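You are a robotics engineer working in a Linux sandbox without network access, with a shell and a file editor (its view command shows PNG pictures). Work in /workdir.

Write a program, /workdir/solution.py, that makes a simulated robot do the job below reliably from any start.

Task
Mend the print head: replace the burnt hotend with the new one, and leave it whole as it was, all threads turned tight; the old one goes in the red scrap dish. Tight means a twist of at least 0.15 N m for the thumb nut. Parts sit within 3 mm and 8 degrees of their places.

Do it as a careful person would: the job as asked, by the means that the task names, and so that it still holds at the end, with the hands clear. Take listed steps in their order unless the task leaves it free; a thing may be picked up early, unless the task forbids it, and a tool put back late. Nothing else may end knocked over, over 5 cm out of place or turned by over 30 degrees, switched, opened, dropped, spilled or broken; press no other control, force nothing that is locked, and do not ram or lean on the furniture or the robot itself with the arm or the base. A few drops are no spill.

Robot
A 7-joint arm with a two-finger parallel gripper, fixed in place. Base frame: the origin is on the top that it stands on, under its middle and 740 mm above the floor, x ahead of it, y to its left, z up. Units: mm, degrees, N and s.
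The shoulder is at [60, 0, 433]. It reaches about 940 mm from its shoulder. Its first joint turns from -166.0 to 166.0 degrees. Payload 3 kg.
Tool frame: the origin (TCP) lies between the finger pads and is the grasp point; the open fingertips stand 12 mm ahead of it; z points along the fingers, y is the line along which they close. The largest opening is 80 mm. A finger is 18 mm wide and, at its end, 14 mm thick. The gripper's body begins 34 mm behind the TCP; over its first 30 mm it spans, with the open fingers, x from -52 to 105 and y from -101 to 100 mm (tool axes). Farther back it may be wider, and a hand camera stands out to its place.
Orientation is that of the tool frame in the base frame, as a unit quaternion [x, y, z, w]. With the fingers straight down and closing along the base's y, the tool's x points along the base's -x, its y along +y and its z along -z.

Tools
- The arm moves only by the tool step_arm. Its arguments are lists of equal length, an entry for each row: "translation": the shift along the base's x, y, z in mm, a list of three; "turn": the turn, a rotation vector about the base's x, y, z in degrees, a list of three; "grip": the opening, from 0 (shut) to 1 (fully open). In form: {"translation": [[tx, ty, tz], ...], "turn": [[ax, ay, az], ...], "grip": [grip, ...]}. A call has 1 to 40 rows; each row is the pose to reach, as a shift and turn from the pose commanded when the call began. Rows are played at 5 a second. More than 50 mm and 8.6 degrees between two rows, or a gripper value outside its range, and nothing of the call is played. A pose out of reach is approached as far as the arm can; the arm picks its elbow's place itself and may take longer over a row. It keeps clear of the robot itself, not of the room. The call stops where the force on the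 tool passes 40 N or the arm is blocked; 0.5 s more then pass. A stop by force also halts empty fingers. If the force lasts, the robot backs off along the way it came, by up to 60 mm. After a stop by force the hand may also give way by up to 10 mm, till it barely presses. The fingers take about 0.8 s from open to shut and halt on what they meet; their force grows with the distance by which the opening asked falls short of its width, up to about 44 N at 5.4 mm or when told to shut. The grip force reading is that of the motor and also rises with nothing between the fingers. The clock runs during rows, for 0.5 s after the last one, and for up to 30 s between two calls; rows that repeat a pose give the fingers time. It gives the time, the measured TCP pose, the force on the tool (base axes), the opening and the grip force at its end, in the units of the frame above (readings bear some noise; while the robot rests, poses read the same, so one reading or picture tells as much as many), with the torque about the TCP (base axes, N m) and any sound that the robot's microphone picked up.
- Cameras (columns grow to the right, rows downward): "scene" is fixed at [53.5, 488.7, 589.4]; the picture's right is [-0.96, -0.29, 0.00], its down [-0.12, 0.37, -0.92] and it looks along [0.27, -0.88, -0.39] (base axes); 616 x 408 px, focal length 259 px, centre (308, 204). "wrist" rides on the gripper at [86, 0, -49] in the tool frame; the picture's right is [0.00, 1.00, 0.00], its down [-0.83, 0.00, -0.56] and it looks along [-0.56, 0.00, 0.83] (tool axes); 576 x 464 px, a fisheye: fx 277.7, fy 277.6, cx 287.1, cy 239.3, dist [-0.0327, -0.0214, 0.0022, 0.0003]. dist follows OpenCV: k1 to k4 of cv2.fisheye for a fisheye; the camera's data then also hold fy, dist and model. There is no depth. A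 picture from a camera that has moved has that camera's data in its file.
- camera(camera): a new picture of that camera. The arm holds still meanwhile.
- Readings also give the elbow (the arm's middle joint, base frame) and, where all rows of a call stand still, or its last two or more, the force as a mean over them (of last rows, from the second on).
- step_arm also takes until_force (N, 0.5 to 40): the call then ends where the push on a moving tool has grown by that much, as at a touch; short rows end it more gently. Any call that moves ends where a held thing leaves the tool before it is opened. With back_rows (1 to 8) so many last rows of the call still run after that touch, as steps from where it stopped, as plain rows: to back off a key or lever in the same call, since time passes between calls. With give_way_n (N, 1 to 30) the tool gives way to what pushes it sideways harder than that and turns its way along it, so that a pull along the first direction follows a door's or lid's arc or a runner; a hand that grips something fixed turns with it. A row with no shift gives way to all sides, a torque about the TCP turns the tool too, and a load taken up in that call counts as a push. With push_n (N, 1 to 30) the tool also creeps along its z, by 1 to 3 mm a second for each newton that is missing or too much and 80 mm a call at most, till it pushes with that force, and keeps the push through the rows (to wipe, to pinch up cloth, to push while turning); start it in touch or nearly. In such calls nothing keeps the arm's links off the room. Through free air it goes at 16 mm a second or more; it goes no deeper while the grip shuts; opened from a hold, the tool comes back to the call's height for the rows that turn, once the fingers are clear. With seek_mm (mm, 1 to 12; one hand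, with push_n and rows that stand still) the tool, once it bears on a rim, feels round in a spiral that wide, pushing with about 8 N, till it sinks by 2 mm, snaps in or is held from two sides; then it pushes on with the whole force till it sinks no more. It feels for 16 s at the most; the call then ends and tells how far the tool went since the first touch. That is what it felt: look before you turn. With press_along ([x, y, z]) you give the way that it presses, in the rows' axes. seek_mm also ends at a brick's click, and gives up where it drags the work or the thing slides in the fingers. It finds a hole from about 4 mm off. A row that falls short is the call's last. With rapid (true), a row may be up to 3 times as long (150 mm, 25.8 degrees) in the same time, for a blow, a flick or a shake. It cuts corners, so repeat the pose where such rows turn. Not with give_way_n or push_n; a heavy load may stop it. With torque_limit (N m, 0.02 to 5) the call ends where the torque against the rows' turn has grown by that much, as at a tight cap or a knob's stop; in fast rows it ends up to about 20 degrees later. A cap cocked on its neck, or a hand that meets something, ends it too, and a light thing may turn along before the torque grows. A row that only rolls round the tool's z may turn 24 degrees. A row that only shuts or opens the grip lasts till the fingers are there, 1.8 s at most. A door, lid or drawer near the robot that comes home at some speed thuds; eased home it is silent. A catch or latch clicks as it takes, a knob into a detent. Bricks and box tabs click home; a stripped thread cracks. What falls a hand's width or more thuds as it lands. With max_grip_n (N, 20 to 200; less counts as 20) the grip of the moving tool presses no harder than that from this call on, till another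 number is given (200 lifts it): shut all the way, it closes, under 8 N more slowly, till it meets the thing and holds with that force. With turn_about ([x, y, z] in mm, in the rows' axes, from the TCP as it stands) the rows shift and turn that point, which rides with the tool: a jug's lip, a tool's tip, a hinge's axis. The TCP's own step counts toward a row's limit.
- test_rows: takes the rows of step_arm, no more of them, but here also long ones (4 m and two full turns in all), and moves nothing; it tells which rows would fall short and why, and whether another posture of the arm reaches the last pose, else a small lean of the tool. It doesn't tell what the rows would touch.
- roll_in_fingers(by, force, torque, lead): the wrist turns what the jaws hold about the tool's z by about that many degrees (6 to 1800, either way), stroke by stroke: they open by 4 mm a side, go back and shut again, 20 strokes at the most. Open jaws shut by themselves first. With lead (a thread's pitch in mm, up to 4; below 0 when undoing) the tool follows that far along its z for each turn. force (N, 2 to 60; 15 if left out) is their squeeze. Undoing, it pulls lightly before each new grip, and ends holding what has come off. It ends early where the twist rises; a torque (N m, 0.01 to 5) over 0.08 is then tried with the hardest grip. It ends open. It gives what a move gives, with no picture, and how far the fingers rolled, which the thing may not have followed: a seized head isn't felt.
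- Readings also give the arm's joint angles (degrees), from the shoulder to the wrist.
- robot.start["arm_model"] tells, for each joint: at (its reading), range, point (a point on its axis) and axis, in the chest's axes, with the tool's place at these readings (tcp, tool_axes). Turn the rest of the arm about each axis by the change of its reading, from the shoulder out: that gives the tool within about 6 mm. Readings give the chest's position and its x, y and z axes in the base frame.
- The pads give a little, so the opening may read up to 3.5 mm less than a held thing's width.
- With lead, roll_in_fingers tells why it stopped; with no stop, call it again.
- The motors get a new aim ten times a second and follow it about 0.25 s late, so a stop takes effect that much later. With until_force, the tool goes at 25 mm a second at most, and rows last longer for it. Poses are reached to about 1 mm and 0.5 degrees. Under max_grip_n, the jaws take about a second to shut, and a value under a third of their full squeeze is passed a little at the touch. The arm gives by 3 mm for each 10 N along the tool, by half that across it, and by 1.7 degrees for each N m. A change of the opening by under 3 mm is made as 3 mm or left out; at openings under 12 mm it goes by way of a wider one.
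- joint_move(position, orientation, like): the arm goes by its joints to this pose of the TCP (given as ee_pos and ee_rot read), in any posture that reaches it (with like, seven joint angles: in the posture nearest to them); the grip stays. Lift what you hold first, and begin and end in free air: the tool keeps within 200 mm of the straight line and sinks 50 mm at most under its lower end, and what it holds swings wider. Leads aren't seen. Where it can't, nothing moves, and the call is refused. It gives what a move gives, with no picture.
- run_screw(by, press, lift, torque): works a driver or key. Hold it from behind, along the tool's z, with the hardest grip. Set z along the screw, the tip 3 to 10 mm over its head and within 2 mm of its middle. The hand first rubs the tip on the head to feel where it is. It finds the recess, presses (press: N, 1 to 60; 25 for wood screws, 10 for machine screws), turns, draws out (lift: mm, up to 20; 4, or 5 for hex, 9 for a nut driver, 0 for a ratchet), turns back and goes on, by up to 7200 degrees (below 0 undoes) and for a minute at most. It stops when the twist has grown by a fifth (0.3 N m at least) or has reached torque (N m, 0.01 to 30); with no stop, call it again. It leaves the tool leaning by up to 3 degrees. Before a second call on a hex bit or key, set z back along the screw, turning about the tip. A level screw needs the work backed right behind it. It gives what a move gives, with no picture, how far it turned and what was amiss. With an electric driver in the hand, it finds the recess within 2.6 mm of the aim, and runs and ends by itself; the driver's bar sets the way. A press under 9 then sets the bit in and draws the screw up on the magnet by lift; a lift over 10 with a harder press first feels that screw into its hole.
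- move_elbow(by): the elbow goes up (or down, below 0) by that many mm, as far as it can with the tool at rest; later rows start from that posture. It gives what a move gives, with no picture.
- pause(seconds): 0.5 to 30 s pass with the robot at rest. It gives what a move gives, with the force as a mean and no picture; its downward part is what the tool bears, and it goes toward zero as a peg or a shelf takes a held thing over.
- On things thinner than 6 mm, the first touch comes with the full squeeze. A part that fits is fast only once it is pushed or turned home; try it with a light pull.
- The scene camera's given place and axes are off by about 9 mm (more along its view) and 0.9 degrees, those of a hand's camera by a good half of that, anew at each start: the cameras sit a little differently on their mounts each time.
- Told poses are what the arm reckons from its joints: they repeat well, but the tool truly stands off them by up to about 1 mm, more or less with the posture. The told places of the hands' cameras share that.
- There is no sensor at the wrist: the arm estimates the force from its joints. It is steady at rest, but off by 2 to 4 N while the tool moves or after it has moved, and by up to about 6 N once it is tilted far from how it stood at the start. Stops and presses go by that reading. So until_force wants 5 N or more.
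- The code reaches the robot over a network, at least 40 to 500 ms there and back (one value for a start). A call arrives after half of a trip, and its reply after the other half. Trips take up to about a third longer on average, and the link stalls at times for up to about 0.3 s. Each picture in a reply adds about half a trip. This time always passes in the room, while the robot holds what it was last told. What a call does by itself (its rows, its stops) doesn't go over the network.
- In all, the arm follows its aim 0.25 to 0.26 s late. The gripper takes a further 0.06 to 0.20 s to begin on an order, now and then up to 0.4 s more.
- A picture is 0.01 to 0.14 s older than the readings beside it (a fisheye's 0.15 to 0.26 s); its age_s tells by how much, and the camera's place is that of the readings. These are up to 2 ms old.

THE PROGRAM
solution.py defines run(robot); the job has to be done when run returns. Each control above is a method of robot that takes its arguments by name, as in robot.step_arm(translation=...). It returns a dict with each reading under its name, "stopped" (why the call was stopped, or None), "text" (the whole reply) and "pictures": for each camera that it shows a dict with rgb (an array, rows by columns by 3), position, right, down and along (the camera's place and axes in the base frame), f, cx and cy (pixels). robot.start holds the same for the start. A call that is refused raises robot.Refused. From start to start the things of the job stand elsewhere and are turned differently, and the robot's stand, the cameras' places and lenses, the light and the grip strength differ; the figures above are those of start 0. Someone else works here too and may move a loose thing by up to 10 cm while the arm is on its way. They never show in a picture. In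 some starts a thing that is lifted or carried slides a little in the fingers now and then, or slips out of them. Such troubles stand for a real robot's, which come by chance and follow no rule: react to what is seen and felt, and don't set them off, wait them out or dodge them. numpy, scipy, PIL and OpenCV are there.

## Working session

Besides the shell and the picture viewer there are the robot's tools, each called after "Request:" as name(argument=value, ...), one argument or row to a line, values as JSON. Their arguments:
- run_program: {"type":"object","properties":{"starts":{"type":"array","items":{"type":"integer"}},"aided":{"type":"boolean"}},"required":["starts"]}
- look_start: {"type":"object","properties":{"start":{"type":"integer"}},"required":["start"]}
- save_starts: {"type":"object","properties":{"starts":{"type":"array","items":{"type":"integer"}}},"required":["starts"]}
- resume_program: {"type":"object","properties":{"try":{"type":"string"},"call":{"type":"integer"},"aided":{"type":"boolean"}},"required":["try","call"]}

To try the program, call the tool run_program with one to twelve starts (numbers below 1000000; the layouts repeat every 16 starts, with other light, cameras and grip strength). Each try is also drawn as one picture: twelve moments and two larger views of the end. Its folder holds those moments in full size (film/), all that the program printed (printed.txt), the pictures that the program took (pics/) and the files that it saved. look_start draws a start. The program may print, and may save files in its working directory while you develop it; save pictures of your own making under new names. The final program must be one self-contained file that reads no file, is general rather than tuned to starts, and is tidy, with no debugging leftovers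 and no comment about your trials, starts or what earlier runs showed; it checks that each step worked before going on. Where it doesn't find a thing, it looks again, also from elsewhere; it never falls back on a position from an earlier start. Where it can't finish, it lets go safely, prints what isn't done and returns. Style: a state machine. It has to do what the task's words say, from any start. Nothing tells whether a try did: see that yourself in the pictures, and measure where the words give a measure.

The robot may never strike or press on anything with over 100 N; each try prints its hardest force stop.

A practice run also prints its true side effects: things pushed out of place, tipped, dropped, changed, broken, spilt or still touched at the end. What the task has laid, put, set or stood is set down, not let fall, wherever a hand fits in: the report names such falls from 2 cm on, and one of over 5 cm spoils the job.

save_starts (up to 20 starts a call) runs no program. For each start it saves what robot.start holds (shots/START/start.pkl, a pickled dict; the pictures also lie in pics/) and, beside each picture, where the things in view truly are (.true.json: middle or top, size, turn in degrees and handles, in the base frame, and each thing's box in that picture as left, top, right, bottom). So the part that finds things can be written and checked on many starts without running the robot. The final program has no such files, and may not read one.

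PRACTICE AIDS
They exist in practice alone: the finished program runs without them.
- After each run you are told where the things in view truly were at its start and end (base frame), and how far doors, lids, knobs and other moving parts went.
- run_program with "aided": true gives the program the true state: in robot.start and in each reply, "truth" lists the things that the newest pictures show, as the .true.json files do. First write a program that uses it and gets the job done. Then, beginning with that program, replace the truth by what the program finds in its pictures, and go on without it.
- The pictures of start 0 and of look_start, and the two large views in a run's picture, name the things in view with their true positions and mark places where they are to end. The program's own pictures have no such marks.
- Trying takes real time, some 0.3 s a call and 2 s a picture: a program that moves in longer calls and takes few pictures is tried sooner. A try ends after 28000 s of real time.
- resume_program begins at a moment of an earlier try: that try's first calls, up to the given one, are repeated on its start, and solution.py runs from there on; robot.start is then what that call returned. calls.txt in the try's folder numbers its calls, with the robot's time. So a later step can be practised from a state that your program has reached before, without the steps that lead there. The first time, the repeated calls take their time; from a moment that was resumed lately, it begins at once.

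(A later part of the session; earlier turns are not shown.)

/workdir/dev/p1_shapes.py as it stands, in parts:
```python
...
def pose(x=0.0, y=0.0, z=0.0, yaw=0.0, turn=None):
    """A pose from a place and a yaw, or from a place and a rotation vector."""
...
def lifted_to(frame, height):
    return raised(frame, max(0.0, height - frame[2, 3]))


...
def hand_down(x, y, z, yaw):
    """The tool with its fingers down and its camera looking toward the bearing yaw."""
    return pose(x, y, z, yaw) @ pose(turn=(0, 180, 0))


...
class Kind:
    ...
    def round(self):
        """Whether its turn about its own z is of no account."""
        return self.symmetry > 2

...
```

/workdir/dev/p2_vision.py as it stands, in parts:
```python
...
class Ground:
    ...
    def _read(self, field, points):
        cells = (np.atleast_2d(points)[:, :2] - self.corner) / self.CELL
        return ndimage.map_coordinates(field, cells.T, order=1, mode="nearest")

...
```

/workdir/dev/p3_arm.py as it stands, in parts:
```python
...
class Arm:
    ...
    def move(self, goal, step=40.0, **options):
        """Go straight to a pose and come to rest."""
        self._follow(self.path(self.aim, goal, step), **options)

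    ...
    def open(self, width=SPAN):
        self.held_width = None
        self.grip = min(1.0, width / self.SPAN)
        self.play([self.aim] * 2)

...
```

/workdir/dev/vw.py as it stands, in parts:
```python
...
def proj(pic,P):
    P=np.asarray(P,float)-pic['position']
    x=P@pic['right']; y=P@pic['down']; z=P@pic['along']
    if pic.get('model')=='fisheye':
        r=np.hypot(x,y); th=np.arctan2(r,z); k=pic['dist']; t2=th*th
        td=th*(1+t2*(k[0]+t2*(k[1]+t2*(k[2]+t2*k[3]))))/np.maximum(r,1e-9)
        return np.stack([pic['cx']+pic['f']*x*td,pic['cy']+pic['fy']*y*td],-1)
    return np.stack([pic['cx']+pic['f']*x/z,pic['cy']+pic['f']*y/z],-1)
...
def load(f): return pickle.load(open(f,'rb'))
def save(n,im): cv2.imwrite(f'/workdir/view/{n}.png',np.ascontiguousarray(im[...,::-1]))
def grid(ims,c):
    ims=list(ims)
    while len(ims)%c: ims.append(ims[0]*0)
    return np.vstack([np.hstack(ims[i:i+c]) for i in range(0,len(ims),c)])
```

```bash
cd /workdir/dev; sed -n 420,875p p4_job.py
```

```text
        in_the_way.sort(key=lambda part: part.place is Place.ASKEW)
        if in_the_way:
            self.part, self.purpose = in_the_way[-1], State.PARK
        elif self.old.place is not Place.DISH:
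            self.part, self.purpose = self.old, State.DISCARD
        else:
            self.part, self.purpose = missing[0], State.INSERT
        offset = inverse(self.head @ self.part.kind.seat) @ self.part.frame
        on_stud = self.part is self.nut and np.hypot(*offset[:2, 3]) < 3 and offset[2, 3] < 8
        return State.TAKE_OFF if self.part.place is Place.SEAT or on_stud else State.PICK_UP

    def scrap_is_in_dish(self):
        return bool(blocks_in_dish(self.search(self.dish), self.dish.frame, burnt=True))

    def locate(self):
        """Find out where a part has got to. One that has fallen into the dish is laid anew."""
        self.arm.open()
        if (self.part is self.old and (self.laid or self.setbacks[self.old] > self.PATIENCE / 2)
                and self.scrap_is_in_dish()):
            self.old.place = Place.DISH
        else:
            self.search(self.part)
        return State.CHOOSE

    # -------- states: taking a part

    def reach_for(self, grip):
        """From the hovering pose, feel the open fingers down to a grip."""
        self.arm.open(grip.opening)
        if self.arm.touches(grip.tool, 9, step=5):
            raise Trouble("the fingers have met something on their way")

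    def take_off(self):
        """Take hold of a part on its seat, and note just how it sits."""
        arm, part, kind = self.arm, self.part, self.part.kind
        part.frame = self.head @ kind.seat
        tool = part.frame @ kind.grip
        if part is self.nut:
            tool = lifted_to(tool, self.NUT_HEIGHT)
        self.go(raised(tool, 30))
        self.reach_for(Grip(tool, kind.width, kind.width + 16))
        if part.seat is None and part is not self.old:
            sighting = best_fit([arm.look()], kind, [part.frame], FIRM, self.bodies(part), tool[:3, :3])
            LOG.seat(self, sighting)  # dev
            part.seat = sighting.frame if sighting.sure else part.frame
        if part is self.nut:
            self.unscrew()
        self.hold = inverse(tool) @ part.frame
        arm.shut(kind.width)
        LOG.gripped(self)  # dev
        return State.LIFT

    def roll_nut(self, turns, height, torque):
        """Turn the nut clockwise, or back, in strokes about the middle of the wrist's range."""
        arm = self.arm
        tool = hand_down(*self.nut.seat[:2, 3], height, 0)
        arm.travel(arm.route(arm.aim, arm.with_roll(tool, -90 * np.sign(turns))))
        return arm.roll(360 * turns, self.PITCH * np.sign(turns), torque)

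    def unscrew(self):
        for done in range(0, 12, 2):
            if "come off" in self.roll_nut(-2, self.NUT_HEIGHT + min(done, 4) * self.PITCH, 0.6):
                return
        raise Trouble("it does not come off its thread")

    def plan_grip(self, part, bodies):
        """The best grip on a loose part that the hand has room for among the bodies, or None."""
        return cheapest(
            [(cost + self.effort(grip.tool), grip) for cost, grip in grips_on(part.kind, part.frame)],
            lambda grip: self.crowding([grip.tool @ pose(z=-back) for back in (0, 20, self.HOVER)],
                                       grip.opening, bodies),
            lambda grip: self.within_reach(grip.tool))

    def pick_up(self):
        """Find a loose part, look at it from close by until it stays put, and grip it."""
        arm, part = self.arm, self.part
        arm.open()
        self.search(part)
        settled = False
        for _ in range(5):
            before, grip = part.frame, self.plan_grip(part, self.bodies(part))
            if grip is None:
                return State.MAKE_ROOM
            self.go(grip.tool @ pose(z=-self.HOVER))
            if settled:
                break
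            if self.sight(part, [self.review(arm.look())]):
                settled = max(part.kind.misfit(before, part.frame)) < 8
            else:
                self.vain.append(grip.tool)
                self.search(part)
        else:
            raise Trouble("it looks different each time")
        self.vain.append(grip.tool)
        self.reach_for(grip)
        self.hold = inverse(arm.tool) @ part.frame
        arm.shut(grip.width)
        self.vain = []
        LOG.gripped(self)  # dev
        return State.LIFT

    def make_room(self):
        """Turn to a loose neighbour that is in the fingers' way, if moving that would help."""
        for other in self.loose_things():
            if (other is not self.dish and self.plan_grip(self.part, self.bodies(self.part, other))
                    and self.plan_grip(other, self.bodies(other))):
                self.part, self.purpose = other, State.PARK
                return State.PICK_UP
        return State.SHOVE

    def plan_shove(self):
        """The first and the last pose of the tool in the best stroke, or None."""
        model, frame, bodies = *self.part.body, self.bodies(self.part)

        def room(shift):
            moved = shifted(frame, shift + (0, 0, 3))
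            return min(self.ground.gap(carry(moved, model.corners)),
                       *[gap_of_bodies((model, moved), body, 70) for body in bodies], 70)

        def leeway(shift):
            middle = carry(frame, [model.middle]) + shift
            return min(self.ground.gap(middle), distance_to(middle, bodies))

        options, at_first, least = [], room(np.zeros(3)), min(leeway(0), 12) - 3
        for way in np.pad(ring(24), ((0, 0), (0, 1))) @ self.head[:3, :3].T:
            shifts = list(itertools.takewhile(lambda shift: leeway(shift) > least,
                                              [length * way for length in range(30, 151, 15)]))
            merits = [(room(shift) - at_first) / 5 - i / 4 for i, shift in enumerate(shifts)]
            if merits:
                stroke = shifts[np.argmax(merits)] + 5 * way
                options += [(cost - max(merits) + self.effort(start), (start, shifted(start, stroke)))
                            for cost, start in pushes_on(model, frame, way)]
        return cheapest(options, lambda stroke: self.crowding(
            [stroke[0], stroke[0] @ pose(z=-25), stroke[0] @ pose(z=-self.HOVER)]
            + self.arm.path(*stroke, step=20)[::-1], 0, bodies), lambda stroke: self.within_reach(*stroke))

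    def shove(self):
        """Push a part that is hemmed in out into the open, with the shut fingertips."""
        arm, part = self.arm, self.part
        stroke = self.plan_shove()
        if stroke is None:
            part.place = Place.UNKNOWN
            raise Trouble("the fingers have no room to get at it")
        start, end = stroke
        LOG.note("shove", LOG.rel(self.head, part.frame), LOG.rel(self.head, start), (end - start)[:3, 3] @ self.head[:3, :3])  # dev
        self.vain.append(start)
        self.go(start @ pose(z=-self.HOVER))
        self.reach_for(Grip(start, 0, 0))
        arm.touches(end, 10, step=5)
        part.frame, part.place = shifted(part.frame, (arm.tool - start)[:3, 3]), Place.UNKNOWN
        raise Trouble("it was hemmed in, and has been pushed")

    def lift(self):
        """Draw the part back, slowly till it is free, and take it up."""
        arm = self.arm
        self.part.place = Place.HAND
        self.laid &= self.part is not self.old
        arm.move(arm.aim @ pose(z=-20), step=4)
        arm.move(self.aloft(arm.aim), step=25)
        return self.purpose

    # -------- states: putting a part down

    def plan_set_down(self, spots, level, bodies, cost_of):
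        """The best pose of the tool for standing the part on one of some (cost, place) spots, or None."""
        kind, opening = self.part.kind, min(self.arm.width + 12, Arm.SPAN)
        options = []
        for tilt, yaw in itertools.product(TILTS, range(0, 360, 15)):
            tool = hand_down(0, 0, 0, bearing(self.head[:3, 0]) + yaw) @ pose(turn=(0, tilt, 0))
            middle = carry(tool @ self.hold, kind.model.middle)
            bottom = min(lowest(kind.model, tool @ self.hold), lowest(finger_model(round(opening)), tool) - 2.1)
            tool = shifted(tool, (-middle[0], -middle[1], level - bottom))
            if lowest(PALM, tool) > level + 4:
                options += [(cost + self.effort(at) + cost_of(at @ self.hold), at)
                            for cost, at in ((cost, shifted(tool, (*xy, 0))) for cost, xy in spots)]

        def crowding(tool):
            body = kind.model, raised(tool @ self.hold, 4)
            if min(gap_of_bodies(body, other) for other in bodies) < 3:
                return np.inf
            return self.crowding([tool, raised(tool, 30)], opening, bodies)

        tool = cheapest(options, crowding, self.within_reach)
        if tool is not None:
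            self.vain.append(tool)
        return tool

    def set_down(self, tool, leeway):
        """Lower the part till it stands, at most that much higher than planned, and let go."""
        arm = self.arm
        self.go(raised(tool, 20))
        if not arm.touches(raised(tool, -10), 6, step=2) or arm.tool[2, 3] > tool[2, 3] + leeway:
            raise Trouble("it has not come down where it should")
        LOG.down(self, tool)  # dev
        self.vain = []
        self.let_go()

    def let_go(self):
        arm = self.arm
        self.part.frame, self.part.place, self.hold = arm.tool @ self.hold, Place.UNKNOWN, None
        arm.open(arm.width + 12)
        arm.move(arm.aim @ pose(z=-30), step=10)

    def abandon(self):
        """Lower the part onto whatever is below it, and let go there."""
        self.arm.touches(raised(self.arm.aim, -self.arm.aim[2, 3]), 6, step=4)
        self.let_go()

    def park(self):
        """Stand the part on bare table in front of the head, as upright as the hold allows."""
        arm, kind = self.arm, self.part.kind
        places = [carry(self.head, (x, y, 0)) for x in range(-300, 301, 50) for y in range(-280, -79, 40)
                  if np.hypot(x, y) > 155]
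        places = [place for place in places if 380 < np.linalg.norm((place - arm.shoulder)[:2]) < 720]
        places.sort(key=lambda place: np.linalg.norm(place - self.head[:3, 3]))

        def cost_of(frame):
            upright = pose(*frame[:3, 3], bearing(frame[:3, 0]))
            return kind.awkwardness(frame) / 5 + min(arm.strain(upright @ kind.grip), 2) + 0.3 * (
                gap_between(upright, self.head)[1] / 90 if not kind.round else 0)

        for _ in range(8):
            bodies = self.bodies(self.part)
            free = [place for place in places
                    if self.ground.room(place) > 50 and distance_to([place + (0, 0, 10)], bodies) > 65][:6]
            tool = self.plan_set_down([(i / 10, place[:2]) for i, place in enumerate(free)], 0, bodies, cost_of)
            if tool is None:
                places = [place for place in places if not any(place is tried for tried in free)]
                continue
            place = carry(tool @ self.hold, kind.model.middle) * (1, 1, 0)
            view, hold = self.look_down_at(place, tool, 0), self.hold
            self.note_hold(view)
            self.review(view)
            if not is_bare(view, place, [(kind.model, view.tool @ self.hold)]):
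                places = [other for other in places if np.linalg.norm(other - place) > 55]
            elif (max(kind.misfit(self.hold, hold)) < 6
                  and self.clearance(tool, arm.width + 12, self.bodies(self.part)) > 0):
                self.set_down(tool, 30)
                self.part.place = Place.TABLE
                return State.CHOOSE
        raise Trouble("there is no bare place for it")

    def discard(self):
        """Lay the burnt hotend in the dish, once that is seen from right above."""
        for _ in range(6):
            before = self.dish.frame
            spots = [(np.hypot(x, y) / 40, carry(before, (x, y, 0))[:2])
                     for x in (-36, -18, 0, 18, 36) for y in (-22, -11, 0, 11, 22)]
            tool = self.plan_set_down(spots, DISH_FLOOR, self.bodies(self.old),
                                      lambda frame: abs(frame[2, 1]) * 5)
            if tool is None:
                self.search(self.dish)
                continue
            view, hold = self.look_down_at(before[:3, 3], tool, 115), self.hold
            self.note_hold(view)
            if not self.sight(self.dish, [view]):
                self.search(self.dish)
            elif max(*gap_between(before, self.dish.frame), *gap_between(hold, self.hold)) < 6:
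                self.set_down(tool, 14)
                self.laid = True
                return State.LOCATE
        raise Trouble("there is no way to lay it in the dish")

    # -------- states: building up

    def insert(self):
        """Bring the part to its seat. If it sits badly in the fingers, take it anew first."""
        arm, part, kind = self.arm, self.part, self.part.kind
        seat = self.head @ kind.seat if part.seat is None else part.seat
        usual = inverse(kind.grip)
        self.hold = kind.twin_nearest(self.hold, usual)
        if (kind.misfit(self.hold, usual)[1] < 12
                and self.note_hold(self.look_from(self.aloft(seat @ kind.grip)))):
            distance, angle = kind.misfit(self.hold, usual)
            if distance < 3.5 and angle < 6:
                return self.seat_part(seat @ inverse(self.hold))
        raise Trouble("it has to be taken anew")

    def seat_part(self, goal):
        part = self.part
        {self.new: self.seat_hotend, self.clamp: self.seat_clamp,
         self.nut: self.start_nut, self.duct: self.seat_duct}[part](goal)
        LOG.seated(self, goal)  # dev
        if part is self.nut:
            return State.TIGHTEN
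        self.let_go()
        return State.VERIFY

    def height_over(self, goal):
        return self.arm.tool[2, 3] - goal[2, 3]

    def lower_past(self, rim, depth, goals):
        """Try the goals in turn till the part sinks past a rim that high over its seat."""
        arm = self.arm
        for goal in goals:
            arm.settle(raised(goal, rim + 2.5))
            arm.touches(raised(arm.aim, -depth - 4), 7, step=1)
            LOG.tried(self, goal)  # dev
            if self.height_over(goal) < rim - depth / 2:
                return shifted(goal, (arm.tool - goal)[:3, 3] * (1, 1, 0))
        raise Trouble("it does not go in")

    def seat_hotend(self, goal):
        """Feel for the rib with the hotend's neck, centre the neck on it and lower it."""
        arm, along = self.arm, self.head[:3, 1]
        for step in (0, 1, -1, 2, -2, 3, -3, 4, -4):
            start = shifted(goal, 0.7 * step * along)
            arm.settle(raised(start, 8))
            arm.move(raised(arm.aim, -4.8), step=1, until_force=15)
            LOG.tried(self, start)  # dev
            if self.height_over(goal) > 4.8:
                continue
            middle, walls = arm.aim, []
            for side in (1, -1, 1):
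                arm.move(shifted(middle, 2.5 * side * along), step=0.7)
                walls.append((arm.tool - start)[:3, 3] @ along)
            LOG.walls(self, start, walls)  # dev
            arm.move(shifted(middle, np.mean(walls[1:]) * along), step=1)
            if walls[2] - walls[1] < 2.2:
                arm.touches(raised(arm.aim, -5), 12, step=1)
                if self.height_over(goal) < 1.5:
                    return
        raise Trouble("its neck does not find the rib")

    def seat_clamp(self, goal):
        """Thread the clamp on the stud, then swing it about that till the pin goes in."""
        goal = self.lower_past(15.3, 3, [shifted(goal, shift) for shift in spiral(1.1, 13)])
        stud = carry(self.head, NUT_KIND.seat[:3, 3])
        goal = self.lower_past(6.6, 3, [nudged(goal, np.array([0, 0, 0, 0, 0, turn]), stud)
                                        for turn in (0, -2, 2, -4, 4)])
        self.arm.touches(raised(goal, -4), 10, step=1)
        if self.height_over(goal) > 1.5:
            raise Trouble("it does not go all the way down")

    def start_nut(self, goal):
        """Press the nut on the stud and turn it a little, till the thread holds a light pull."""
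        arm = self.arm
        for shift in spiral(1.2, 7):
            arm.settle(raised(shifted(goal, shift), 10))
            arm.touches(raised(arm.aim, -9), 7, step=1)
            LOG.tried(self, goal)  # dev
            arm.move(raised(arm.tool, -1.5))
            arm.move(nudged(arm.aim, np.array([0, 0, -0.3, 0, 0, -120]), (arm.aim @ self.hold)[:3, 3]))
            if arm.resists_pull(3.5):
                arm.move(arm.tool)
                return
            arm.move(raised(arm.aim, 5))
        raise Trouble("its thread does not take")

    def seat_duct(self, goal):
        """Lower the duct between its guides and press it till it snaps home."""
        arm = self.arm
        goal = self.lower_past(3.8, 2.4, [shifted(goal, shift) for shift in spiral(0.9, 13)])
        rest = arm.tool
        for depth in (8, 11, 14):
            press = raised(rest, -depth)
            arm.play(arm.path(arm.aim, press, 1.5) + [press])
            LOG.note("press", self.height_over(rest), self.height_over(goal), arm.force)  # dev
            if arm.resists_pull(2.5):
                arm.play(arm.path(arm.aim, press, 1.5) + [press])
                LOG.note("press", self.height_over(rest), self.height_over(goal), arm.force)  # dev
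                arm.move(raised(arm.tool, -0.5), step=2)
                return
        raise Trouble("it does not snap home")

    def tighten(self):
        """Run the nut down till the twist rises twice in a row, then give it a last firm turn."""
        self.nut.frame, self.nut.place, self.hold = self.nut.seat, Place.UNKNOWN, None
        self.arm.open(self.arm.width + 12)
        tight = 0
        for _ in range(12):
            ended = self.roll_nut(1, self.NUT_HEIGHT + 0.5, 0.25)
            tight = tight + 1 if "rose to the torque" in ended else 0
            if tight == 2:
                self.roll_nut(0.25, self.NUT_HEIGHT + 0.5, 0.5)
                return State.VERIFY
        raise Trouble("it does not get tight")

    # -------- states: checking

    def head_views(self):
        self.go(lifted_to(self.arm.aim, self.CRUISE))
        self.arm.open()
        return [self.look_from(self.over_head(*place)) for place in ((0, 10, 118, 90), (15, 0, 118, 10))]

    def check_seat(self, part, views):
        """Measure a part on the head, and note whether it sits right."""
        seat = self.head @ part.kind.seat
        sighting = fit_near(views, part.kind, seat, self.bodies(part), LOOSE)
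        distance, angle = part.kind.misfit(sighting.frame, seat)
        LOG.checked(self, part, sighting)  # dev
        if not (sighting.sure and distance < 2.2 and angle < 5):
            part.place = Place.UNKNOWN
            raise Trouble(f"the {part.name} does not sit right")
        part.place, part.frame = Place.SEAT, part.kind.twin_nearest(sighting.frame, seat)

    def verify(self):
        self.check_seat(self.part, self.head_views())
        return State.CHOOSE

    def inspect(self):
        """See once more that all is in its place, and take the hand away."""
        if not self.scrap_is_in_dish():
            self.old.place = Place.UNKNOWN
            raise Trouble("the burnt hotend is not in the dish")
        views = self.head_views()
        for part in (self.clamp, self.nut, self.duct):
            self.check_seat(part, views)
        self.go(self.over_head(0, -90, 240, 90))
        print("Done: the head is whole with the new hotend, and the burnt one is in the dish.")
        return State.END

    # -------- states: when something has gone wrong

    def recover(self):
        """Get clear. A part that is still held is put down; one that is not is looked for."""
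        arm = self.arm
        if self.ground is None:
            return State.FIND_HEAD
        if arm.held_width and self.failed not in (State.LIFT, State.RECOVER):
            self.lift()
            return State.PARK
        if arm.held_width:
            self.abandon()
        elif self.hold is not None:
            part, height = self.part, min(arm.tool[2, 3], 40)
            self.let_go()
            part.frame = raised(part.frame, height - part.frame[2, 3])
            LOG.dropped(self)  # dev
        else:
            arm.move(arm.aim @ pose(z=-30), step=10)
        return State.CHOOSE

    def give_up(self):
        """Put down what is held, take the hand away, and say what is left undone."""
        arm = self.arm
        for step in (self.lift, self.park, self.abandon):
            with contextlib.suppress(Trouble, arm.robot.Refused):
                if arm.held_width:
                    step()
        with contextlib.suppress(Trouble, arm.robot.Refused):
            if not arm.held_width:
                arm.open(arm.width + 12)
            arm.move(lifted_to(arm.aim, 240))
        for thing in (self.old, *self.stack):
            if thing.place is not (Place.DISH if thing is self.old else Place.SEAT):
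                print(f"Not done: the {thing.name} is {thing.place.value}.")
        return State.END


def run(robot):
    Job(robot).run()
```

```bash
cd /workdir/dev; cat build.py ex.py; ls; cat ../solution.py | tail -50
```

```text
import sys,glob,re
src=''.join(open(f).read() for f in sorted(glob.glob('/workdir/dev/p[1-9]_*.py')))
if 'final' in sys.argv: src=''.join(l for l in src.splitlines(True) if not l.rstrip().endswith('# dev'))
else: src+=open('/workdir/dev/log.py').read()
compile(src,'solution.py','exec'); open('/workdir/solution.py','w').write(src); print(len(src.splitlines()),'lines')
import sys,glob
src=''.join(open(f).read() for f in sorted(glob.glob('/workdir/dev/p[1-9]_*.py')))+open('/workdir/dev/log.py').read()+open(sys.argv[1]).read()
compile(src,'solution.py','exec'); open('/workdir/solution.py','w').write(src)
bak
base.py
build.py
cal.pkl
cal0.py
cal_old.pkl
cam14.npy
cam14b.npy
cs.pkl
cs.py
cs2.py
cs3.pkl
cs3.py
cs4.py
cs5.py
e1.py
e10.py
e11.py
e12.py
e13.py
e2.py
e20.py
e3.py
e4.py
e5.py
e6.py
e7.py
e8.py
e9.py
e_torque.py
ed.py
ex.py
g.py
geo.py
h1.py
log.py
old_p1.py
old_p2.py
p1_shapes.py
p2_vision.py
p3_arm.py
p4_job.py
s.sh
s1.py
s2.py
shape.json
shape.py
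t1.py
t10.py
t2.py
t3.py
t4.py
t5.py
t6.py
t7.py
t8.py
t9.py
tl.py
vw.py
x1.py
xb.py
import numpy as np
from scipy.spatial.transform import Rotation as R
def show(n,r): print(n,r['clock'],r['ee_pos'],r['joint angles'],r['elbow'],r['stopped'])
def run(robot):
    s=robot.start; show('start',s)
    p=np.array(s['ee_pos'])
    print(robot.test_rows(translation=[[0,0,420-p[2]],(np.array([245,320,420])-p).tolist()],turn=[[0,0,0],[0,0,60]],grip=[1,1])['text'])
    n=4
    r=robot.step_arm(translation=[[0,0,(420-p[2])*min(i+1,n)/n] for i in range(n+1)],turn=[[0,0,0]]*(n+1),grip=[1]*(n+1)); show('up',r)
    q=(R.from_euler('z',60,degrees=True)*R.from_quat([0,1,0,0])).as_quat()
    try:
        r=robot.joint_move(position=[245,320,420],orientation=q.tolist(),like=[60,-30,0,150,0,60,0]); show('jm',r); print(r['text'])
    except robot.Refused as e: print('refused',e)
```

```bash
cd /workdir/dev; python - <<'E'
import pickle,glob,numpy as np
for n in sorted(int(p.split('/')[-2]) for p in glob.glob('/workdir/shots/*/start.pkl')):
    s=pickle.load(open(f'/workdir/shots/{n}/start.pkl','rb'))
    j=s['joint angles']
    if abs(j[2])>5 or abs(j[0])>105: print(n,s['ee_pos'],j,s['elbow'],np.round(s['pictures']['scene']['position']), s['chest position'])
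s=pickle.load(open(f'/workdir/shots/138/start.pkl','rb'))
print(s['arm_model']); print(s['text'])
E
cat ../runs/045*138*/printed.txt; ls ../runs/045*138* ../shots/138/pics
```

```text
3 [-79.1, 512.7, 314.7] [123.7, 6.4, -18.7, 129.5, 3.0, 44.4, 102.9] [19.1, 108.9, 738.2] [392. 653. 585.] [0.0, -0.0, 432.9]
7 [72.4, 386.8, 364.4] [72.5, -23.9, 15.8, 153.1, 8.3, 50.3, 81.8] [22.0, -45.9, 754.0] [221. 646. 742.] [0.2, -0.0, 433.0]
10 [-171.1, 489.1, 356.1] [125.8, 4.0, -10.6, 125.4, 1.0, 50.7, 114.5] [12.0, 91.8, 743.0] [391. 651. 585.] [-0.1, 0.0, 433.0]
13 [-23.2, 452.4, 367.9] [53.5, -14.8, 46.1, 140.0, 14.2, 51.1, 89.9] [-3.0, 14.9, 752.9] [395. 507. 745.] [-0.1, -0.1, 432.8]
16 [460.6, -151.2, 323.3] [19.5, -14.2, -40.9, 148.3, -13.5, 43.4, -10.6] [61.9, -56.9, 755.0] [ 54. 490. 587.] [0.1, -0.2, 433.2]
19 [74.1, 374.3, 353.2] [73.5, -25.0, 14.8, 156.0, 8.3, 48.6, 81.5] [22.0, -53.0, 752.9] [391. 500. 585.] [-0.0, 0.1, 433.2]
22 [-164.5, 481.9, 290.5] [126.5, 8.9, -11.6, 130.2, 2.7, 41.2, 113.0] [-3.0, 113.0, 733.0] [392. 500. 584.] [-0.0, 0.0, 433.0]
27 [-138.3, 464.9, 372.9] [59.2, -5.2, 53.3, 131.3, 5.4, 52.0, 109.0] [13.1, 50.9, 752.0] [391. 500. 585.] [0.0, -0.0, 432.9]
39 [4.5, 452.5, 307.5] [57.9, -5.9, 39.4, 144.3, 5.7, 40.4, 92.8] [32.1, 54.1, 754.0] [215. 648. 583.] [0.0, 0.1, 433.1]
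138 [-240.4, 506.4, 309.9] [7.9, -47.7, 102.5, 113.9, 53.0, 65.1, 87.3] [-195.1, 45.9, 632.1] [ 393. -642.  747.] [-0.0, -0.0, 433.1]
150 [50.5, 401.3, 353.4] [67.9, -20.9, 23.8, 151.4, 11.2, 48.2, 82.9] [13.0, -25.9, 754.9] [397. 645. 743.] [0.1, -0.0, 433.2]
152 [411.7, -166.1, 358.3] [-6.3, -23.2, -19.3, 153.1, -9.9, 49.4, -17.7] [5.0, -20.9, 754.1] [  59. -642.  592.] [-0.1, 0.1, 433.1]
157 [-73.9, 403.8, 373.9] [80.6, -18.9, 27.4, 145.8, 10.9, 51.6, 99.9] [17.0, -26.1, 755.9] [215. 648. 743.] [-0.0, -0.0, 433.2]
161 [-197.7, 480.9, 364.5] [125.9, 4.0, -7.8, 124.0, 0.7, 52.1, 117.6] [8.0, 89.9, 742.8] [218. 644. 743.] [-0.0, 0.1, 433.0]
165 [-160.5, 424.4, 275.2] [126.6, 2.8, -9.1, 141.2, 0.7, 35.9, 116.8] [12.8, 86.0, 744.9] [392. 650. 744.] [0.0, 0.1, 433.2]
{'at': [7.94, -47.74, 102.52, 113.89, 53.01, 65.08, 87.27], 'range': [[-164.0, 164.0], [-99.0, 99.0], [-164.0, 164.0], [6.0, 174.0], [-164.0, 164.0], [-33.0, 179.0], [-209.0, 119.0]], 'point': [[60.0, 0.0, 0.0], [60.0, 0.0, 0.0], [-171.6, -32.3, 212.5], [-194.7, 45.8, 199.3], [-243.4, 418.0, 83.8], [-243.4, 418.0, 83.8], [-239.7, 506.2, -23.0]], 'axis': [[0.0, 0.0, 1.0], [-0.1382, 0.9904, 0.0], [-0.733, -0.1023, 0.6725], [-0.6202, -0.3055, -0.7225], [0.0415, 0.907, -0.419], [-0.9989, 0.0477, 0.0045], [-0.0043, 0.0027, -1.0]], 'slides': [False, False, False, False, False, False, False], 'tcp': [-240.1, 506.4, -123.0], 'tool_axes': [[-1.0, 0.0001, 0.0043], [0.0002, 1.0, 0.0027], [-0.0043, 0.0027, -1.0]]}
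clock: 0.0
ee_pos: [-240.4, 506.4, 309.9]
ee_rot: [0.0, 1.0, 0.002, -0.002]
ft_force: [0.0, 0.0, -0.1]
moment: [0.01, 0.01, 0.0]
width: 80.0
grip_force: 0.1
joint angles: [7.9, -47.7, 102.5, 113.9, 53.0, 65.1, 87.3]
elbow: [-195.1, 45.9, 632.1]
chest position: [-0.0, -0.0, 433.1]
chest axes: [[1.0, 0.0004, 0.0], [-0.0004, 1.0, 0.0], [0.0, 0.0, 1.0]]
start 0.0 [-240.4, 506.4, 309.9] [7.9, -47.7, 102.5, 113.9, 53.0, 65.1, 87.3] [-195.1, 45.9, 632.1] None
would fall short: row 2 (row 2: the arm would meet the robot's body; short by 341.0 mm and 39.0 degrees; another posture of the arm reaches the last pose)
up 2.2 [-240.0, 506.5, 420.7] [12.2, -52.9, 86.5, 106.8, 53.7, 82.5, 86.6] [-201.2, 28.0, 627.9] None
refused it found no way there; nothing moved
../runs/045_start138:
calls.txt
film
film.png
pics
printed.txt
solution.py

../shots/138/pics:
000_scene.json
000_scene.png
000_scene.true.json
000_wrist.json
000_wrist.png
000_wrist.true.json
```

Request:
look_start(
  start=138,
)

```text
clock: 0.0
ee_pos: [-240.4, 506.4, 309.9]
ee_rot: [0.0, 1.0, 0.002, -0.002]
ft_force: [0.0, 0.0, -0.1]
moment: [0.01, 0.01, 0.0]
width: 80.0
grip_force: 0.1
joint angles: [7.9, -47.7, 102.5, 113.9, 53.0, 65.1, 87.3]
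elbow: [-195.1, 45.9, 632.1]
chest position: [-0.0, -0.0, 433.1]
chest axes: [[1.0, 0.0004, 0.0], [-0.0004, 1.0, 0.0], [0.0, 0.0, 1.0]]
pictures: runs/046_start138/pics/000_scene.png, runs/046_start138/pics/000_wrist.png
```

View /workdir/runs/046_start138/pics/000_scene.png

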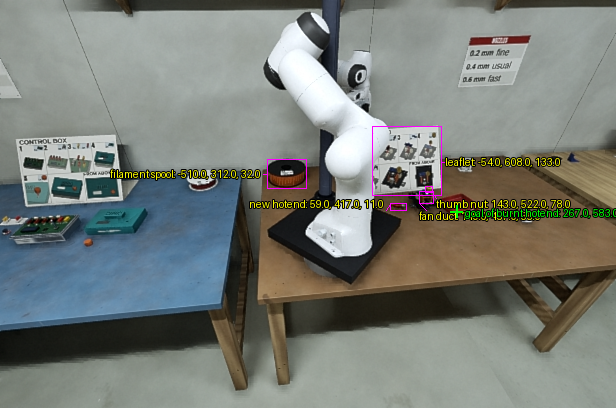

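```bash
cd /workdir/dev; cat vw.py; cat ../shots/138/pics/000_scene.json; python - <<'E'
import cv2,numpy as np
ims=[cv2.resize(cv2.imread(f'/workdir/shots/{n}/pics/000_scene.png'),None,fx=1.3,fy=1.3,interpolation=cv2.INTER_CUBIC) for n in (138,152,161,165)]
h=min(i.shape[0] for i in ims); w=min(i.shape[1] for i in ims)
ims=[i[:h,:w] for i in ims]
cv2.imwrite('/workdir/view/a.png',np.vstack([np.hstack(ims[:2]),np.hstack(ims[2:])]))
E
```

```text
import numpy as np, cv2, pickle, sys
def proj(pic,P):
    P=np.asarray(P,float)-pic['position']
    x=P@pic['right']; y=P@pic['down']; z=P@pic['along']
    if pic.get('model')=='fisheye':
        r=np.hypot(x,y); th=np.arctan2(r,z); k=pic['dist']; t2=th*th
        td=th*(1+t2*(k[0]+t2*(k[1]+t2*(k[2]+t2*k[3]))))/np.maximum(r,1e-9)
        return np.stack([pic['cx']+pic['f']*x*td,pic['cy']+pic['fy']*y*td],-1)
    return np.stack([pic['cx']+pic['f']*x/z,pic['cy']+pic['f']*y/z],-1)
def plane(pic,o,ex,ey,w,h,s):
    u,v=np.meshgrid((np.arange(int(w*s))+.5)/s-w/2,h/2-(np.arange(int(h*s))+.5)/s)
    P=np.array(o,float)+u[...,None]*np.array(ex)+v[...,None]*np.array(ey)
    m=proj(pic,P).astype(np.float32)
    return cv2.remap(pic['rgb'],m[...,0],m[...,1],cv2.INTER_CUBIC)
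def zoom(pic,P,half=110,s=4,gamma=1):
    u,v=proj(pic,P)
    M=np.array([[s,0,(half-u)*s],[0,s,(half-v)*s]])
    im=cv2.warpAffine(pic['rgb'],M,(2*half*s,2*half*s),flags=cv2.INTER_CUBIC)
    return (255*(im/255.)**gamma).astype(np.uint8)
def load(f): return pickle.load(open(f,'rb'))
def save(n,im): cv2.imwrite(f'/workdir/view/{n}.png',np.ascontiguousarray(im[...,::-1]))
def grid(ims,c):
    ims=list(ims)
    while len(ims)%c: ims.append(ims[0]*0)
    return np.vstack([np.hstack(ims[i:i+c]) for i in range(0,len(ims),c)])
{"position": [393.4, -641.8, 747.2], "right": [0.78, 0.6257, 0.0], "down": [0.3513, -0.438, -0.8275], "along": [-0.5178, 0.6455, -0.5615], "f": 284.0, "cx": 308.0, "cy": 204.0, "age_s": 0.092}
```

View /workdir/view/a.png

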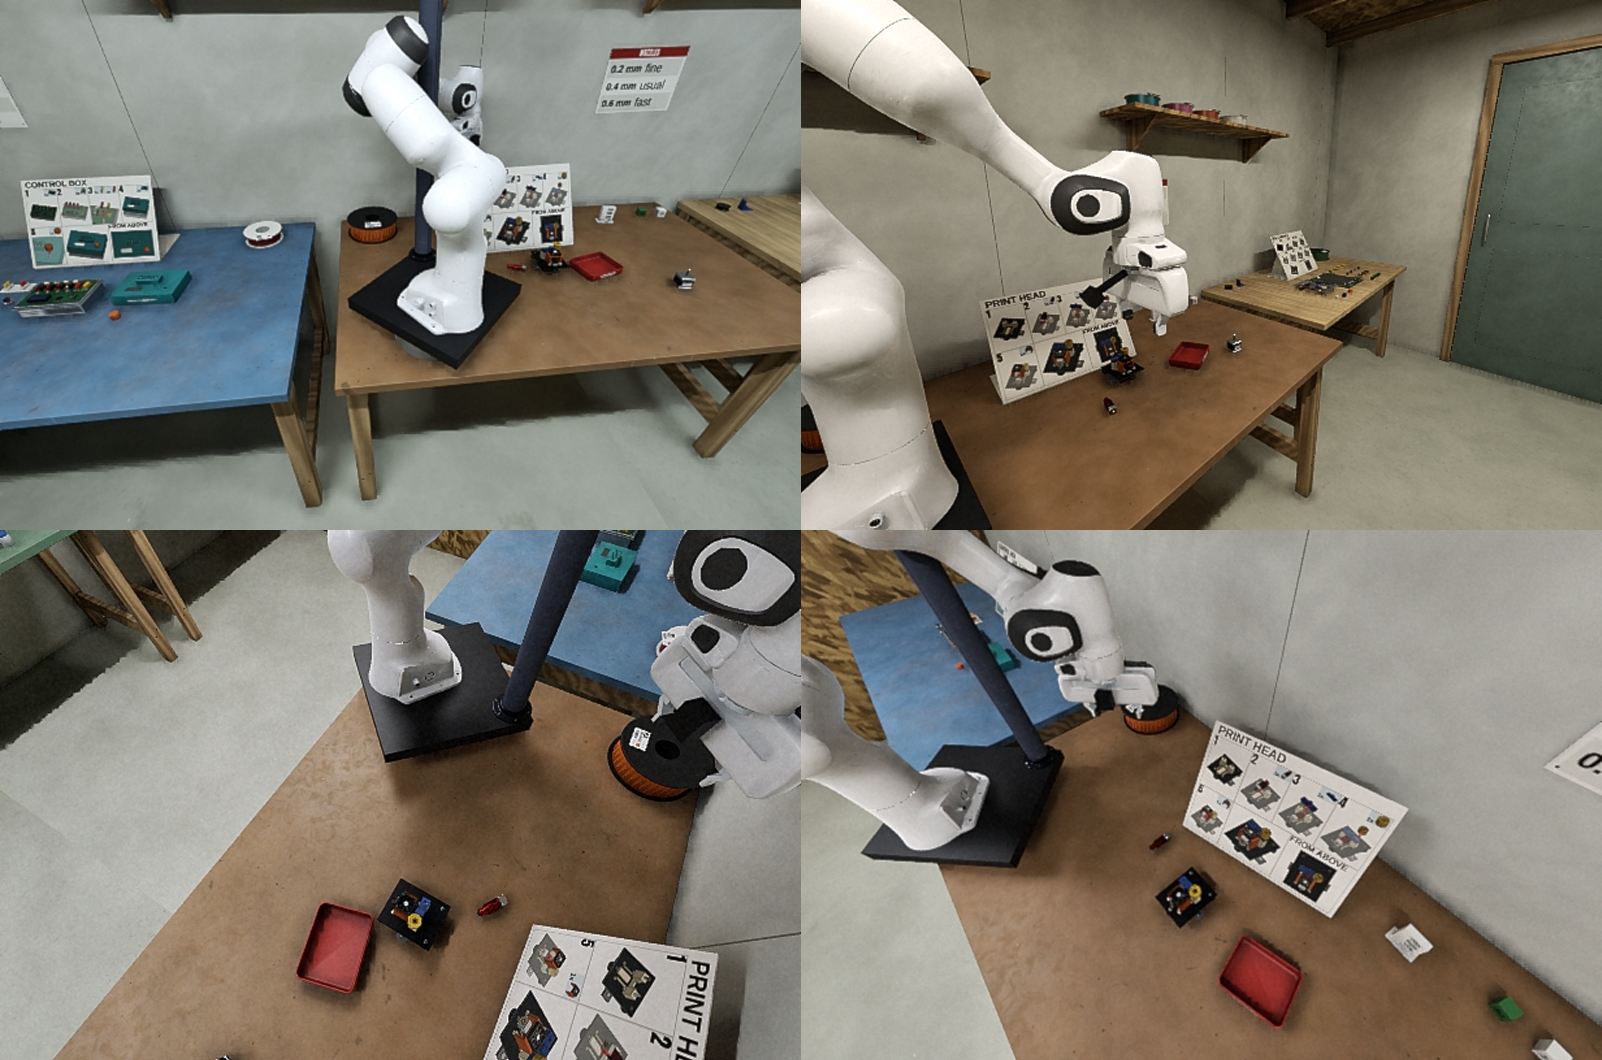

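```bash
cd /workdir/dev; python - <<'E'
exec(open('vw.py').read())
obs={138:(326,196),161:(393,138),165:(186,177)}
A=np.zeros((3,3));b=np.zeros(3)
for n,(u,v) in obs.items():
    p=load(f'/workdir/shots/{n}/start.pkl')['pictures']['scene']
    d=np.array(p['along'])+np.array(p['right'])*(u-p['cx'])/p['f']+np.array(p['down'])*(v-p['cy'])/p['f']; d/=np.linalg.norm(d)
    M=np.eye(3)-np.outer(d,d); A+=M; b+=M@np.array(p['position'])
X=np.linalg.solve(A,b); print(X)
for n in obs:
    p=load(f'/workdir/shots/{n}/start.pkl')['pictures']['scene']
    print(n,[proj(p,[X[0],X[1],z]).round() .tolist() for z in (X[2],400,700,900)])
import glob
ims=[]
for n in sorted(int(p.split('/')[-2]) for p in glob.glob('/workdir/shots/*/start.pkl')):
    p=load(f'/workdir/shots/{n}/start.pkl')['pictures']['scene']
    zs=[z for z in range(100,2000,50) if (lambda q:0<q[0]<p['rgb'].shape[1] and 0<q[1]<p['rgb'].shape[0])(proj(p,[X[0],X[1],z])) and (np.array([X[0],X[1],z])-p['position'])@np.array(p['along'])>0]
    if zs and zs[-1]>780: print(n,zs[-1])
E
```

```text
[-161.556065    176.95112371  112.78835833]
138 [[327.0, 197.0], [330.0, 129.0], [335.0, 31.0], [339.0, -61.0]]
161 [[396.0, 140.0], [436.0, 43.0], [550.0, -236.0], [906.0, -1104.0]]
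165 [[182.0, 176.0], [135.0, 99.0], [24.0, -82.0], [-191.0, -431.0]]
11 1100
23 1000
30 850
```

```bash
cd /workdir/dev; python - <<'E'
exec(open('vw.py').read())
ims=[]
for n in (11,23,30,138):
    p=load(f'/workdir/shots/{n}/start.pkl')['pictures']['scene']
    im=np.ascontiguousarray(p['rgb'].copy())
    for z in range(100,1200,100):
        q=proj(p,[-161,177,z]); cv2.circle(im,(int(q[0]),int(q[1])),2,(255,255,0),-1)
    ims.append(cv2.resize(im,(770,510)))
save('a',grid(ims,2))
E
```

```text
(no output)
```

View /workdir/view/a.png

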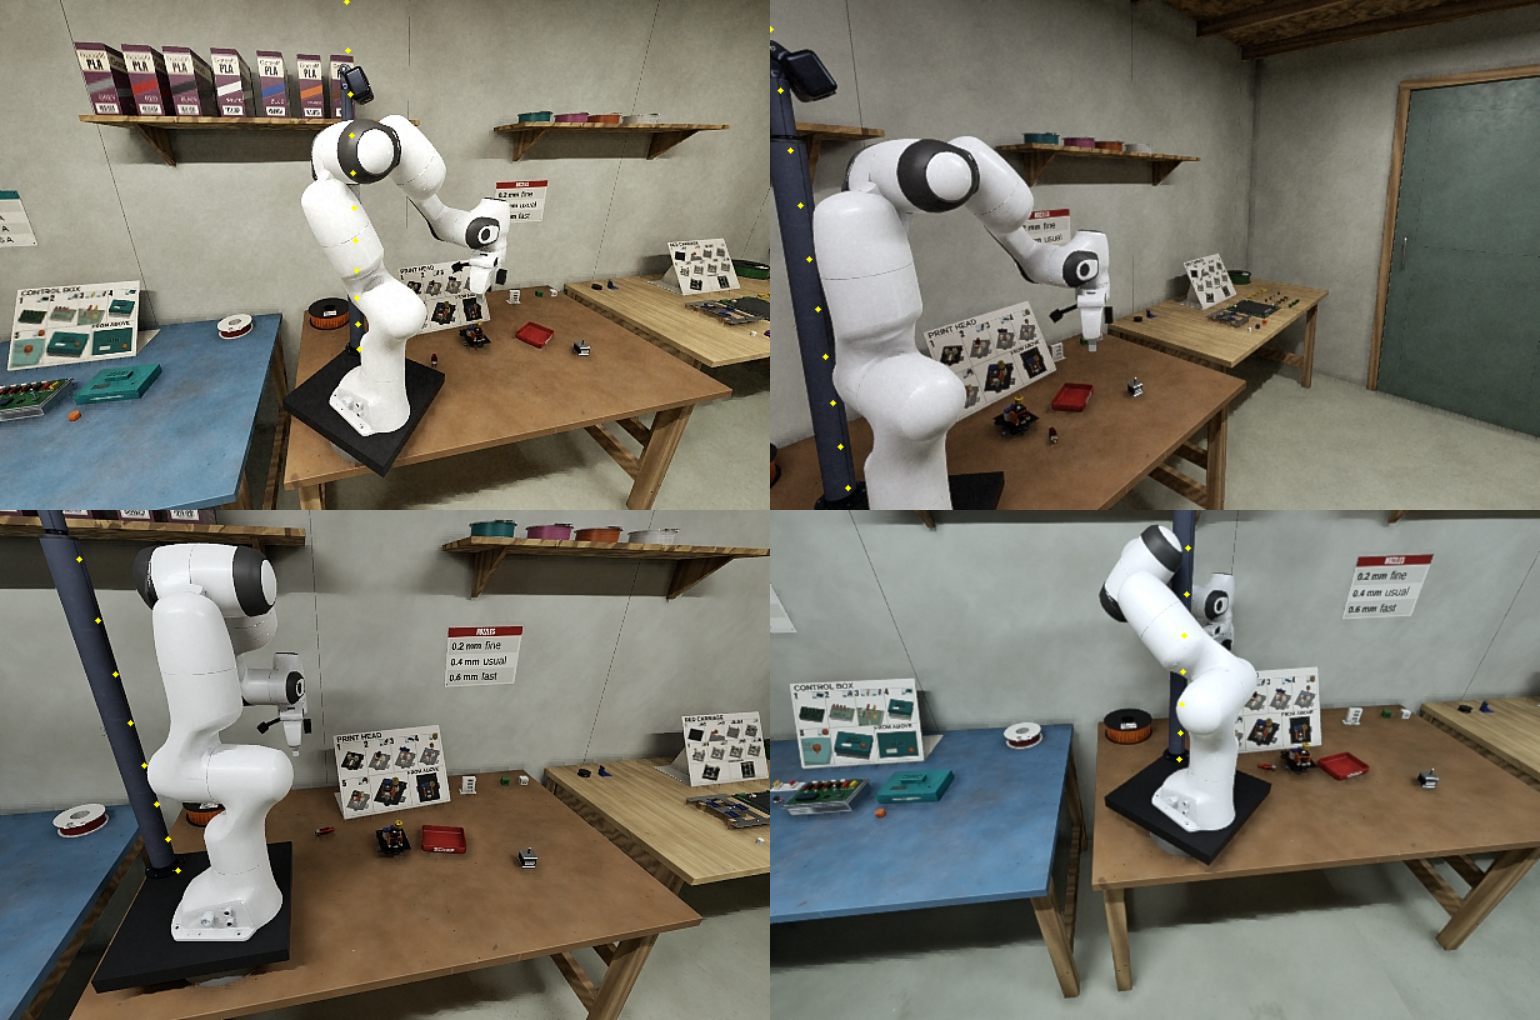

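```bash
cd /workdir/dev; cat > e21.py <<'E'
def run(robot):
    arm=Arm(robot)
    def show(n): print(n,np.round(arm.tool[:3,3]),arm.joints,arm.stopped)
    def jm(tool,like):
        try:
            r=robot.joint_move(position=tool[:3,3].tolist(),orientation=Rotation.from_matrix(tool[:3,:3]).as_quat().tolist(),like=like)
        except robot.Refused as e:
            print('refused',np.round(tool[:3,3]),like,e); return False
        arm._read(r); arm.aim=arm.tool; show('jm'); print(r['clock'],r['elbow']); return True
    show('start')
    arm.move(lifted_to(arm.aim,420)); show('up')
    for b,rad,z in ((140,540,420),(165,500,450),(190,450,500)):
        t=pose(*arm.shoulder[:2],0,b)@hand_down(rad,0,z,-100)
        try: arm.move(t)
        except Trouble as e: print(e)
        show(b)
    for b,rad,z in ((60,370,420),(0,370,500),(0,370,700),(-60,370,500),(-120,370,500),(-160,400,500)):
        t=pose(*arm.shoulder[:2],0,b)@hand_down(rad,0,z,0)
        if jm(t,[b,-30,0,150,0,60,0]): break
E
python ex.py e21.py; grep -n "def pose\|def hand_down" -A8 p1_shapes.py; sed -n 1,40p log.py
```

```text
25:def pose(x=0.0, y=0.0, z=0.0, yaw=0.0, turn=None):
26-    """A pose from a place and a yaw, or from a place and a rotation vector."""
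27-    matrix = np.eye(4)
28-    vector = (0, 0, yaw) if turn is None else turn
29-    matrix[:3, :3] = Rotation.from_rotvec(np.array(vector, float), degrees=True).as_matrix()
30-    matrix[:3, 3] = x, y, z
31-    return matrix
32-
33-
--
88:def hand_down(x, y, z, yaw):
89-    """The tool with its fingers down and its camera looking toward the bearing yaw."""
90-    return pose(x, y, z, yaw) @ pose(turn=(0, 180, 0))
91-
92-
93-def tilt_onto(start, end):
94-    """The shortest rotation vector that turns one direction into another."""
95-    axis = np.cross(start, end)
96-    size = np.linalg.norm(axis)


class Log:
    def __init__(s):
        import pickle, time
        s.pk = pickle; s.events = []; s.saves = {}; s.n = 0; s.job = None; s.calls = 0; s.truth = None; s.clock = 0; s.file = None
        np.set_printoptions(precision=2, suppress=True, linewidth=200)
    def out(s, *a):
        if s.file is None: s.file = open("log.txt", "w")
        print(*a, file=s.file, flush=True)
    def rel(s, f, t):
        d = inverse(f) @ t; return np.round(np.r_[d[:3, 3], turn_between(np.eye(4), d)], 2)
    def note(s, *a): s.out("   ", *[round(x, 2) if isinstance(x, float) else x for x in a])
    def call(s, arm, r):
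        s.calls += 1; s.clock = r.get("clock")
        snd = [l for l in r["text"].split("\n") if l.startswith("sound") or "rolled" in l]
        h = s.job.head if s.job and s.job.head is not None else np.eye(4)
        s.out("        .", s.calls - 1, s.clock, carry(inverse(h), arm.tool[:3, 3]).round(1), "yaw", round(tilt_and_yaw(inverse(h) @ arm.tool)[1]), "J3", arm.joints[2], "J7", arm.joints[6], "F", arm.force, "w", arm.width, arm.stopped[:90], *snd)
        if any(l.startswith("sound") for l in snd): s.note("SOUND", *snd)
    def picture(s, arm, p):
        s.calls += 1; s.n += 1
        d = {k: v for k, v in p.items() if k != "rgb"}
        s.events.append(dict(lens=d, tool=arm.tool, width=arm.width, mount=arm.mount, call=s.calls - 1, head=s.job.head, hold=s.job.hold, part=s.job.part and s.job.part.name, state=s.st,
                             things={t.name: (t.frame, t.place.name, t.seat) for t in (s.job.old, s.job.dish, *s.job.stack)}))
        s.pk.dump(s.events, open("events.pkl", "wb")); s.out("      pic", s.n - 1, "call", s.calls - 1)
    def state(s, job, st):
        s.job = job; s.st = st.value; s.out(st.value, job.part.name if job.part else "", "call", s.calls - 1, "t", s.clock)
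        if st.value == "choose":
            s.saves[s.calls - 1] = dict(head=job.head, mount=job.arm.mount, votes=job.ground.votes.astype(np.int16), things={t.name: (t.frame, t.place.name, t.seat) for t in (job.old, job.dish, *job.stack)})
            s.pk.dump(s.saves, open("saves.pkl", "wb"))
    def trouble(s, job, st):
        import traceback
        s.out("TROUBLE", traceback.format_exc().strip().split("\n")[-1]); return st
    def sighting(s, t, l, a, g):
        d = lambda g: (s.rel(s.job.head, g.frame), g.support, g.agreement, "" if g.sure else "UNSURE") if g else ("NONE",)
        s.note("sight", t.name, *d(g), *(("askew won; lying", *d(l)) if g is a and a else ("| askew", *d(a)) if a else ()))
    def held(s, job, v, g): s.note("held", job.part.name, s.rel(v.tool @ job.hold, g.frame), "vs usual", s.rel(v.tool @ inverse(job.part.kind.grip), g.frame), g.support, g.agreement, "" if g.sure else "UNSURE")
    def head(s, job, sup): s.note("head", s.rel(np.eye(4), job.head), "mount", s.rel(np.eye(4), job.arm.mount), np.array(sup))
    def seat(s, job, g): s.note("seat", job.part.name, s.rel(job.part.frame, g.frame), g.support, g.agreement, "" if g.sure else "UNSURE")
    def gripped(s, job): s.note("gripped", job.part.name, s.rel(job.part.frame, job.arm.tool @ job.hold), job.arm.width, job.arm.force)
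```

Request:
run_program(
  starts=[138],
  aided=true,
)

```text
start 138: the program ran to its end; ended at 13 s after 5 calls; force stops 0; side effects: none; picture: runs/047_start138/film.png
truly, at the start (base frame, mm): new hotend middle [59.0, 417.0, 11.0], turned 114.0 degrees; hotend clamp middle [128.0, 508.0, 67.0], turned 45.0 degrees; thumb nut middle [143.0, 522.0, 78.0], turned 45.0 degrees; fan duct middle [149.0, 487.0, 55.0], turned 45.0 degrees; red scrap dish inside top [267.0, 583.0, 4.0], turned 59.0 degrees; leaflet middle [-54.0, 608.0, 133.0], turned 48.0 degrees; filament spool middle [-510.0, 312.0, 32.0], turned 45.0 degrees
truly, at the end (base frame, mm): new hotend middle [59.0, 417.0, 11.0], turned 114.0 degrees; hotend clamp middle [128.0, 508.0, 67.0], turned 45.0 degrees; thumb nut middle [143.0, 522.0, 78.0], turned 45.0 degrees; fan duct middle [149.0, 487.0, 55.0], turned 45.0 degrees; burnt hotend middle [145.0, 491.0, 50.0], turned 45.0 degrees; red scrap dish inside top [267.0, 583.0, 4.0], turned 59.0 degrees
start [-240.  506.  310.] [7.9, -47.7, 102.5, 113.9, 53.0, 65.1, 87.3] 
up [-240.  506.  420.] [12.4, -51.2, 87.3, 107.1, 52.2, 81.3, 87.3] 
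140 [-353.  347.  420.] [42.2, -48.8, 81.0, 117.4, 49.4, 78.6, 65.5] 
165 [-423.  129.  450.] [73.9, -53.6, 71.5, 121.9, 49.9, 84.4, 62.7] 
190 [-383.  -79.  500.] [103.4, -60.7, 60.2, 124.6, 49.1, 94.4, 59.0] 
jm [246. 320. 419.] [62.4, -31.0, -2.4, 150.9, -1.3, 60.1, 0.9] 
12.8 [20.0, -83.1, 746.1]
```

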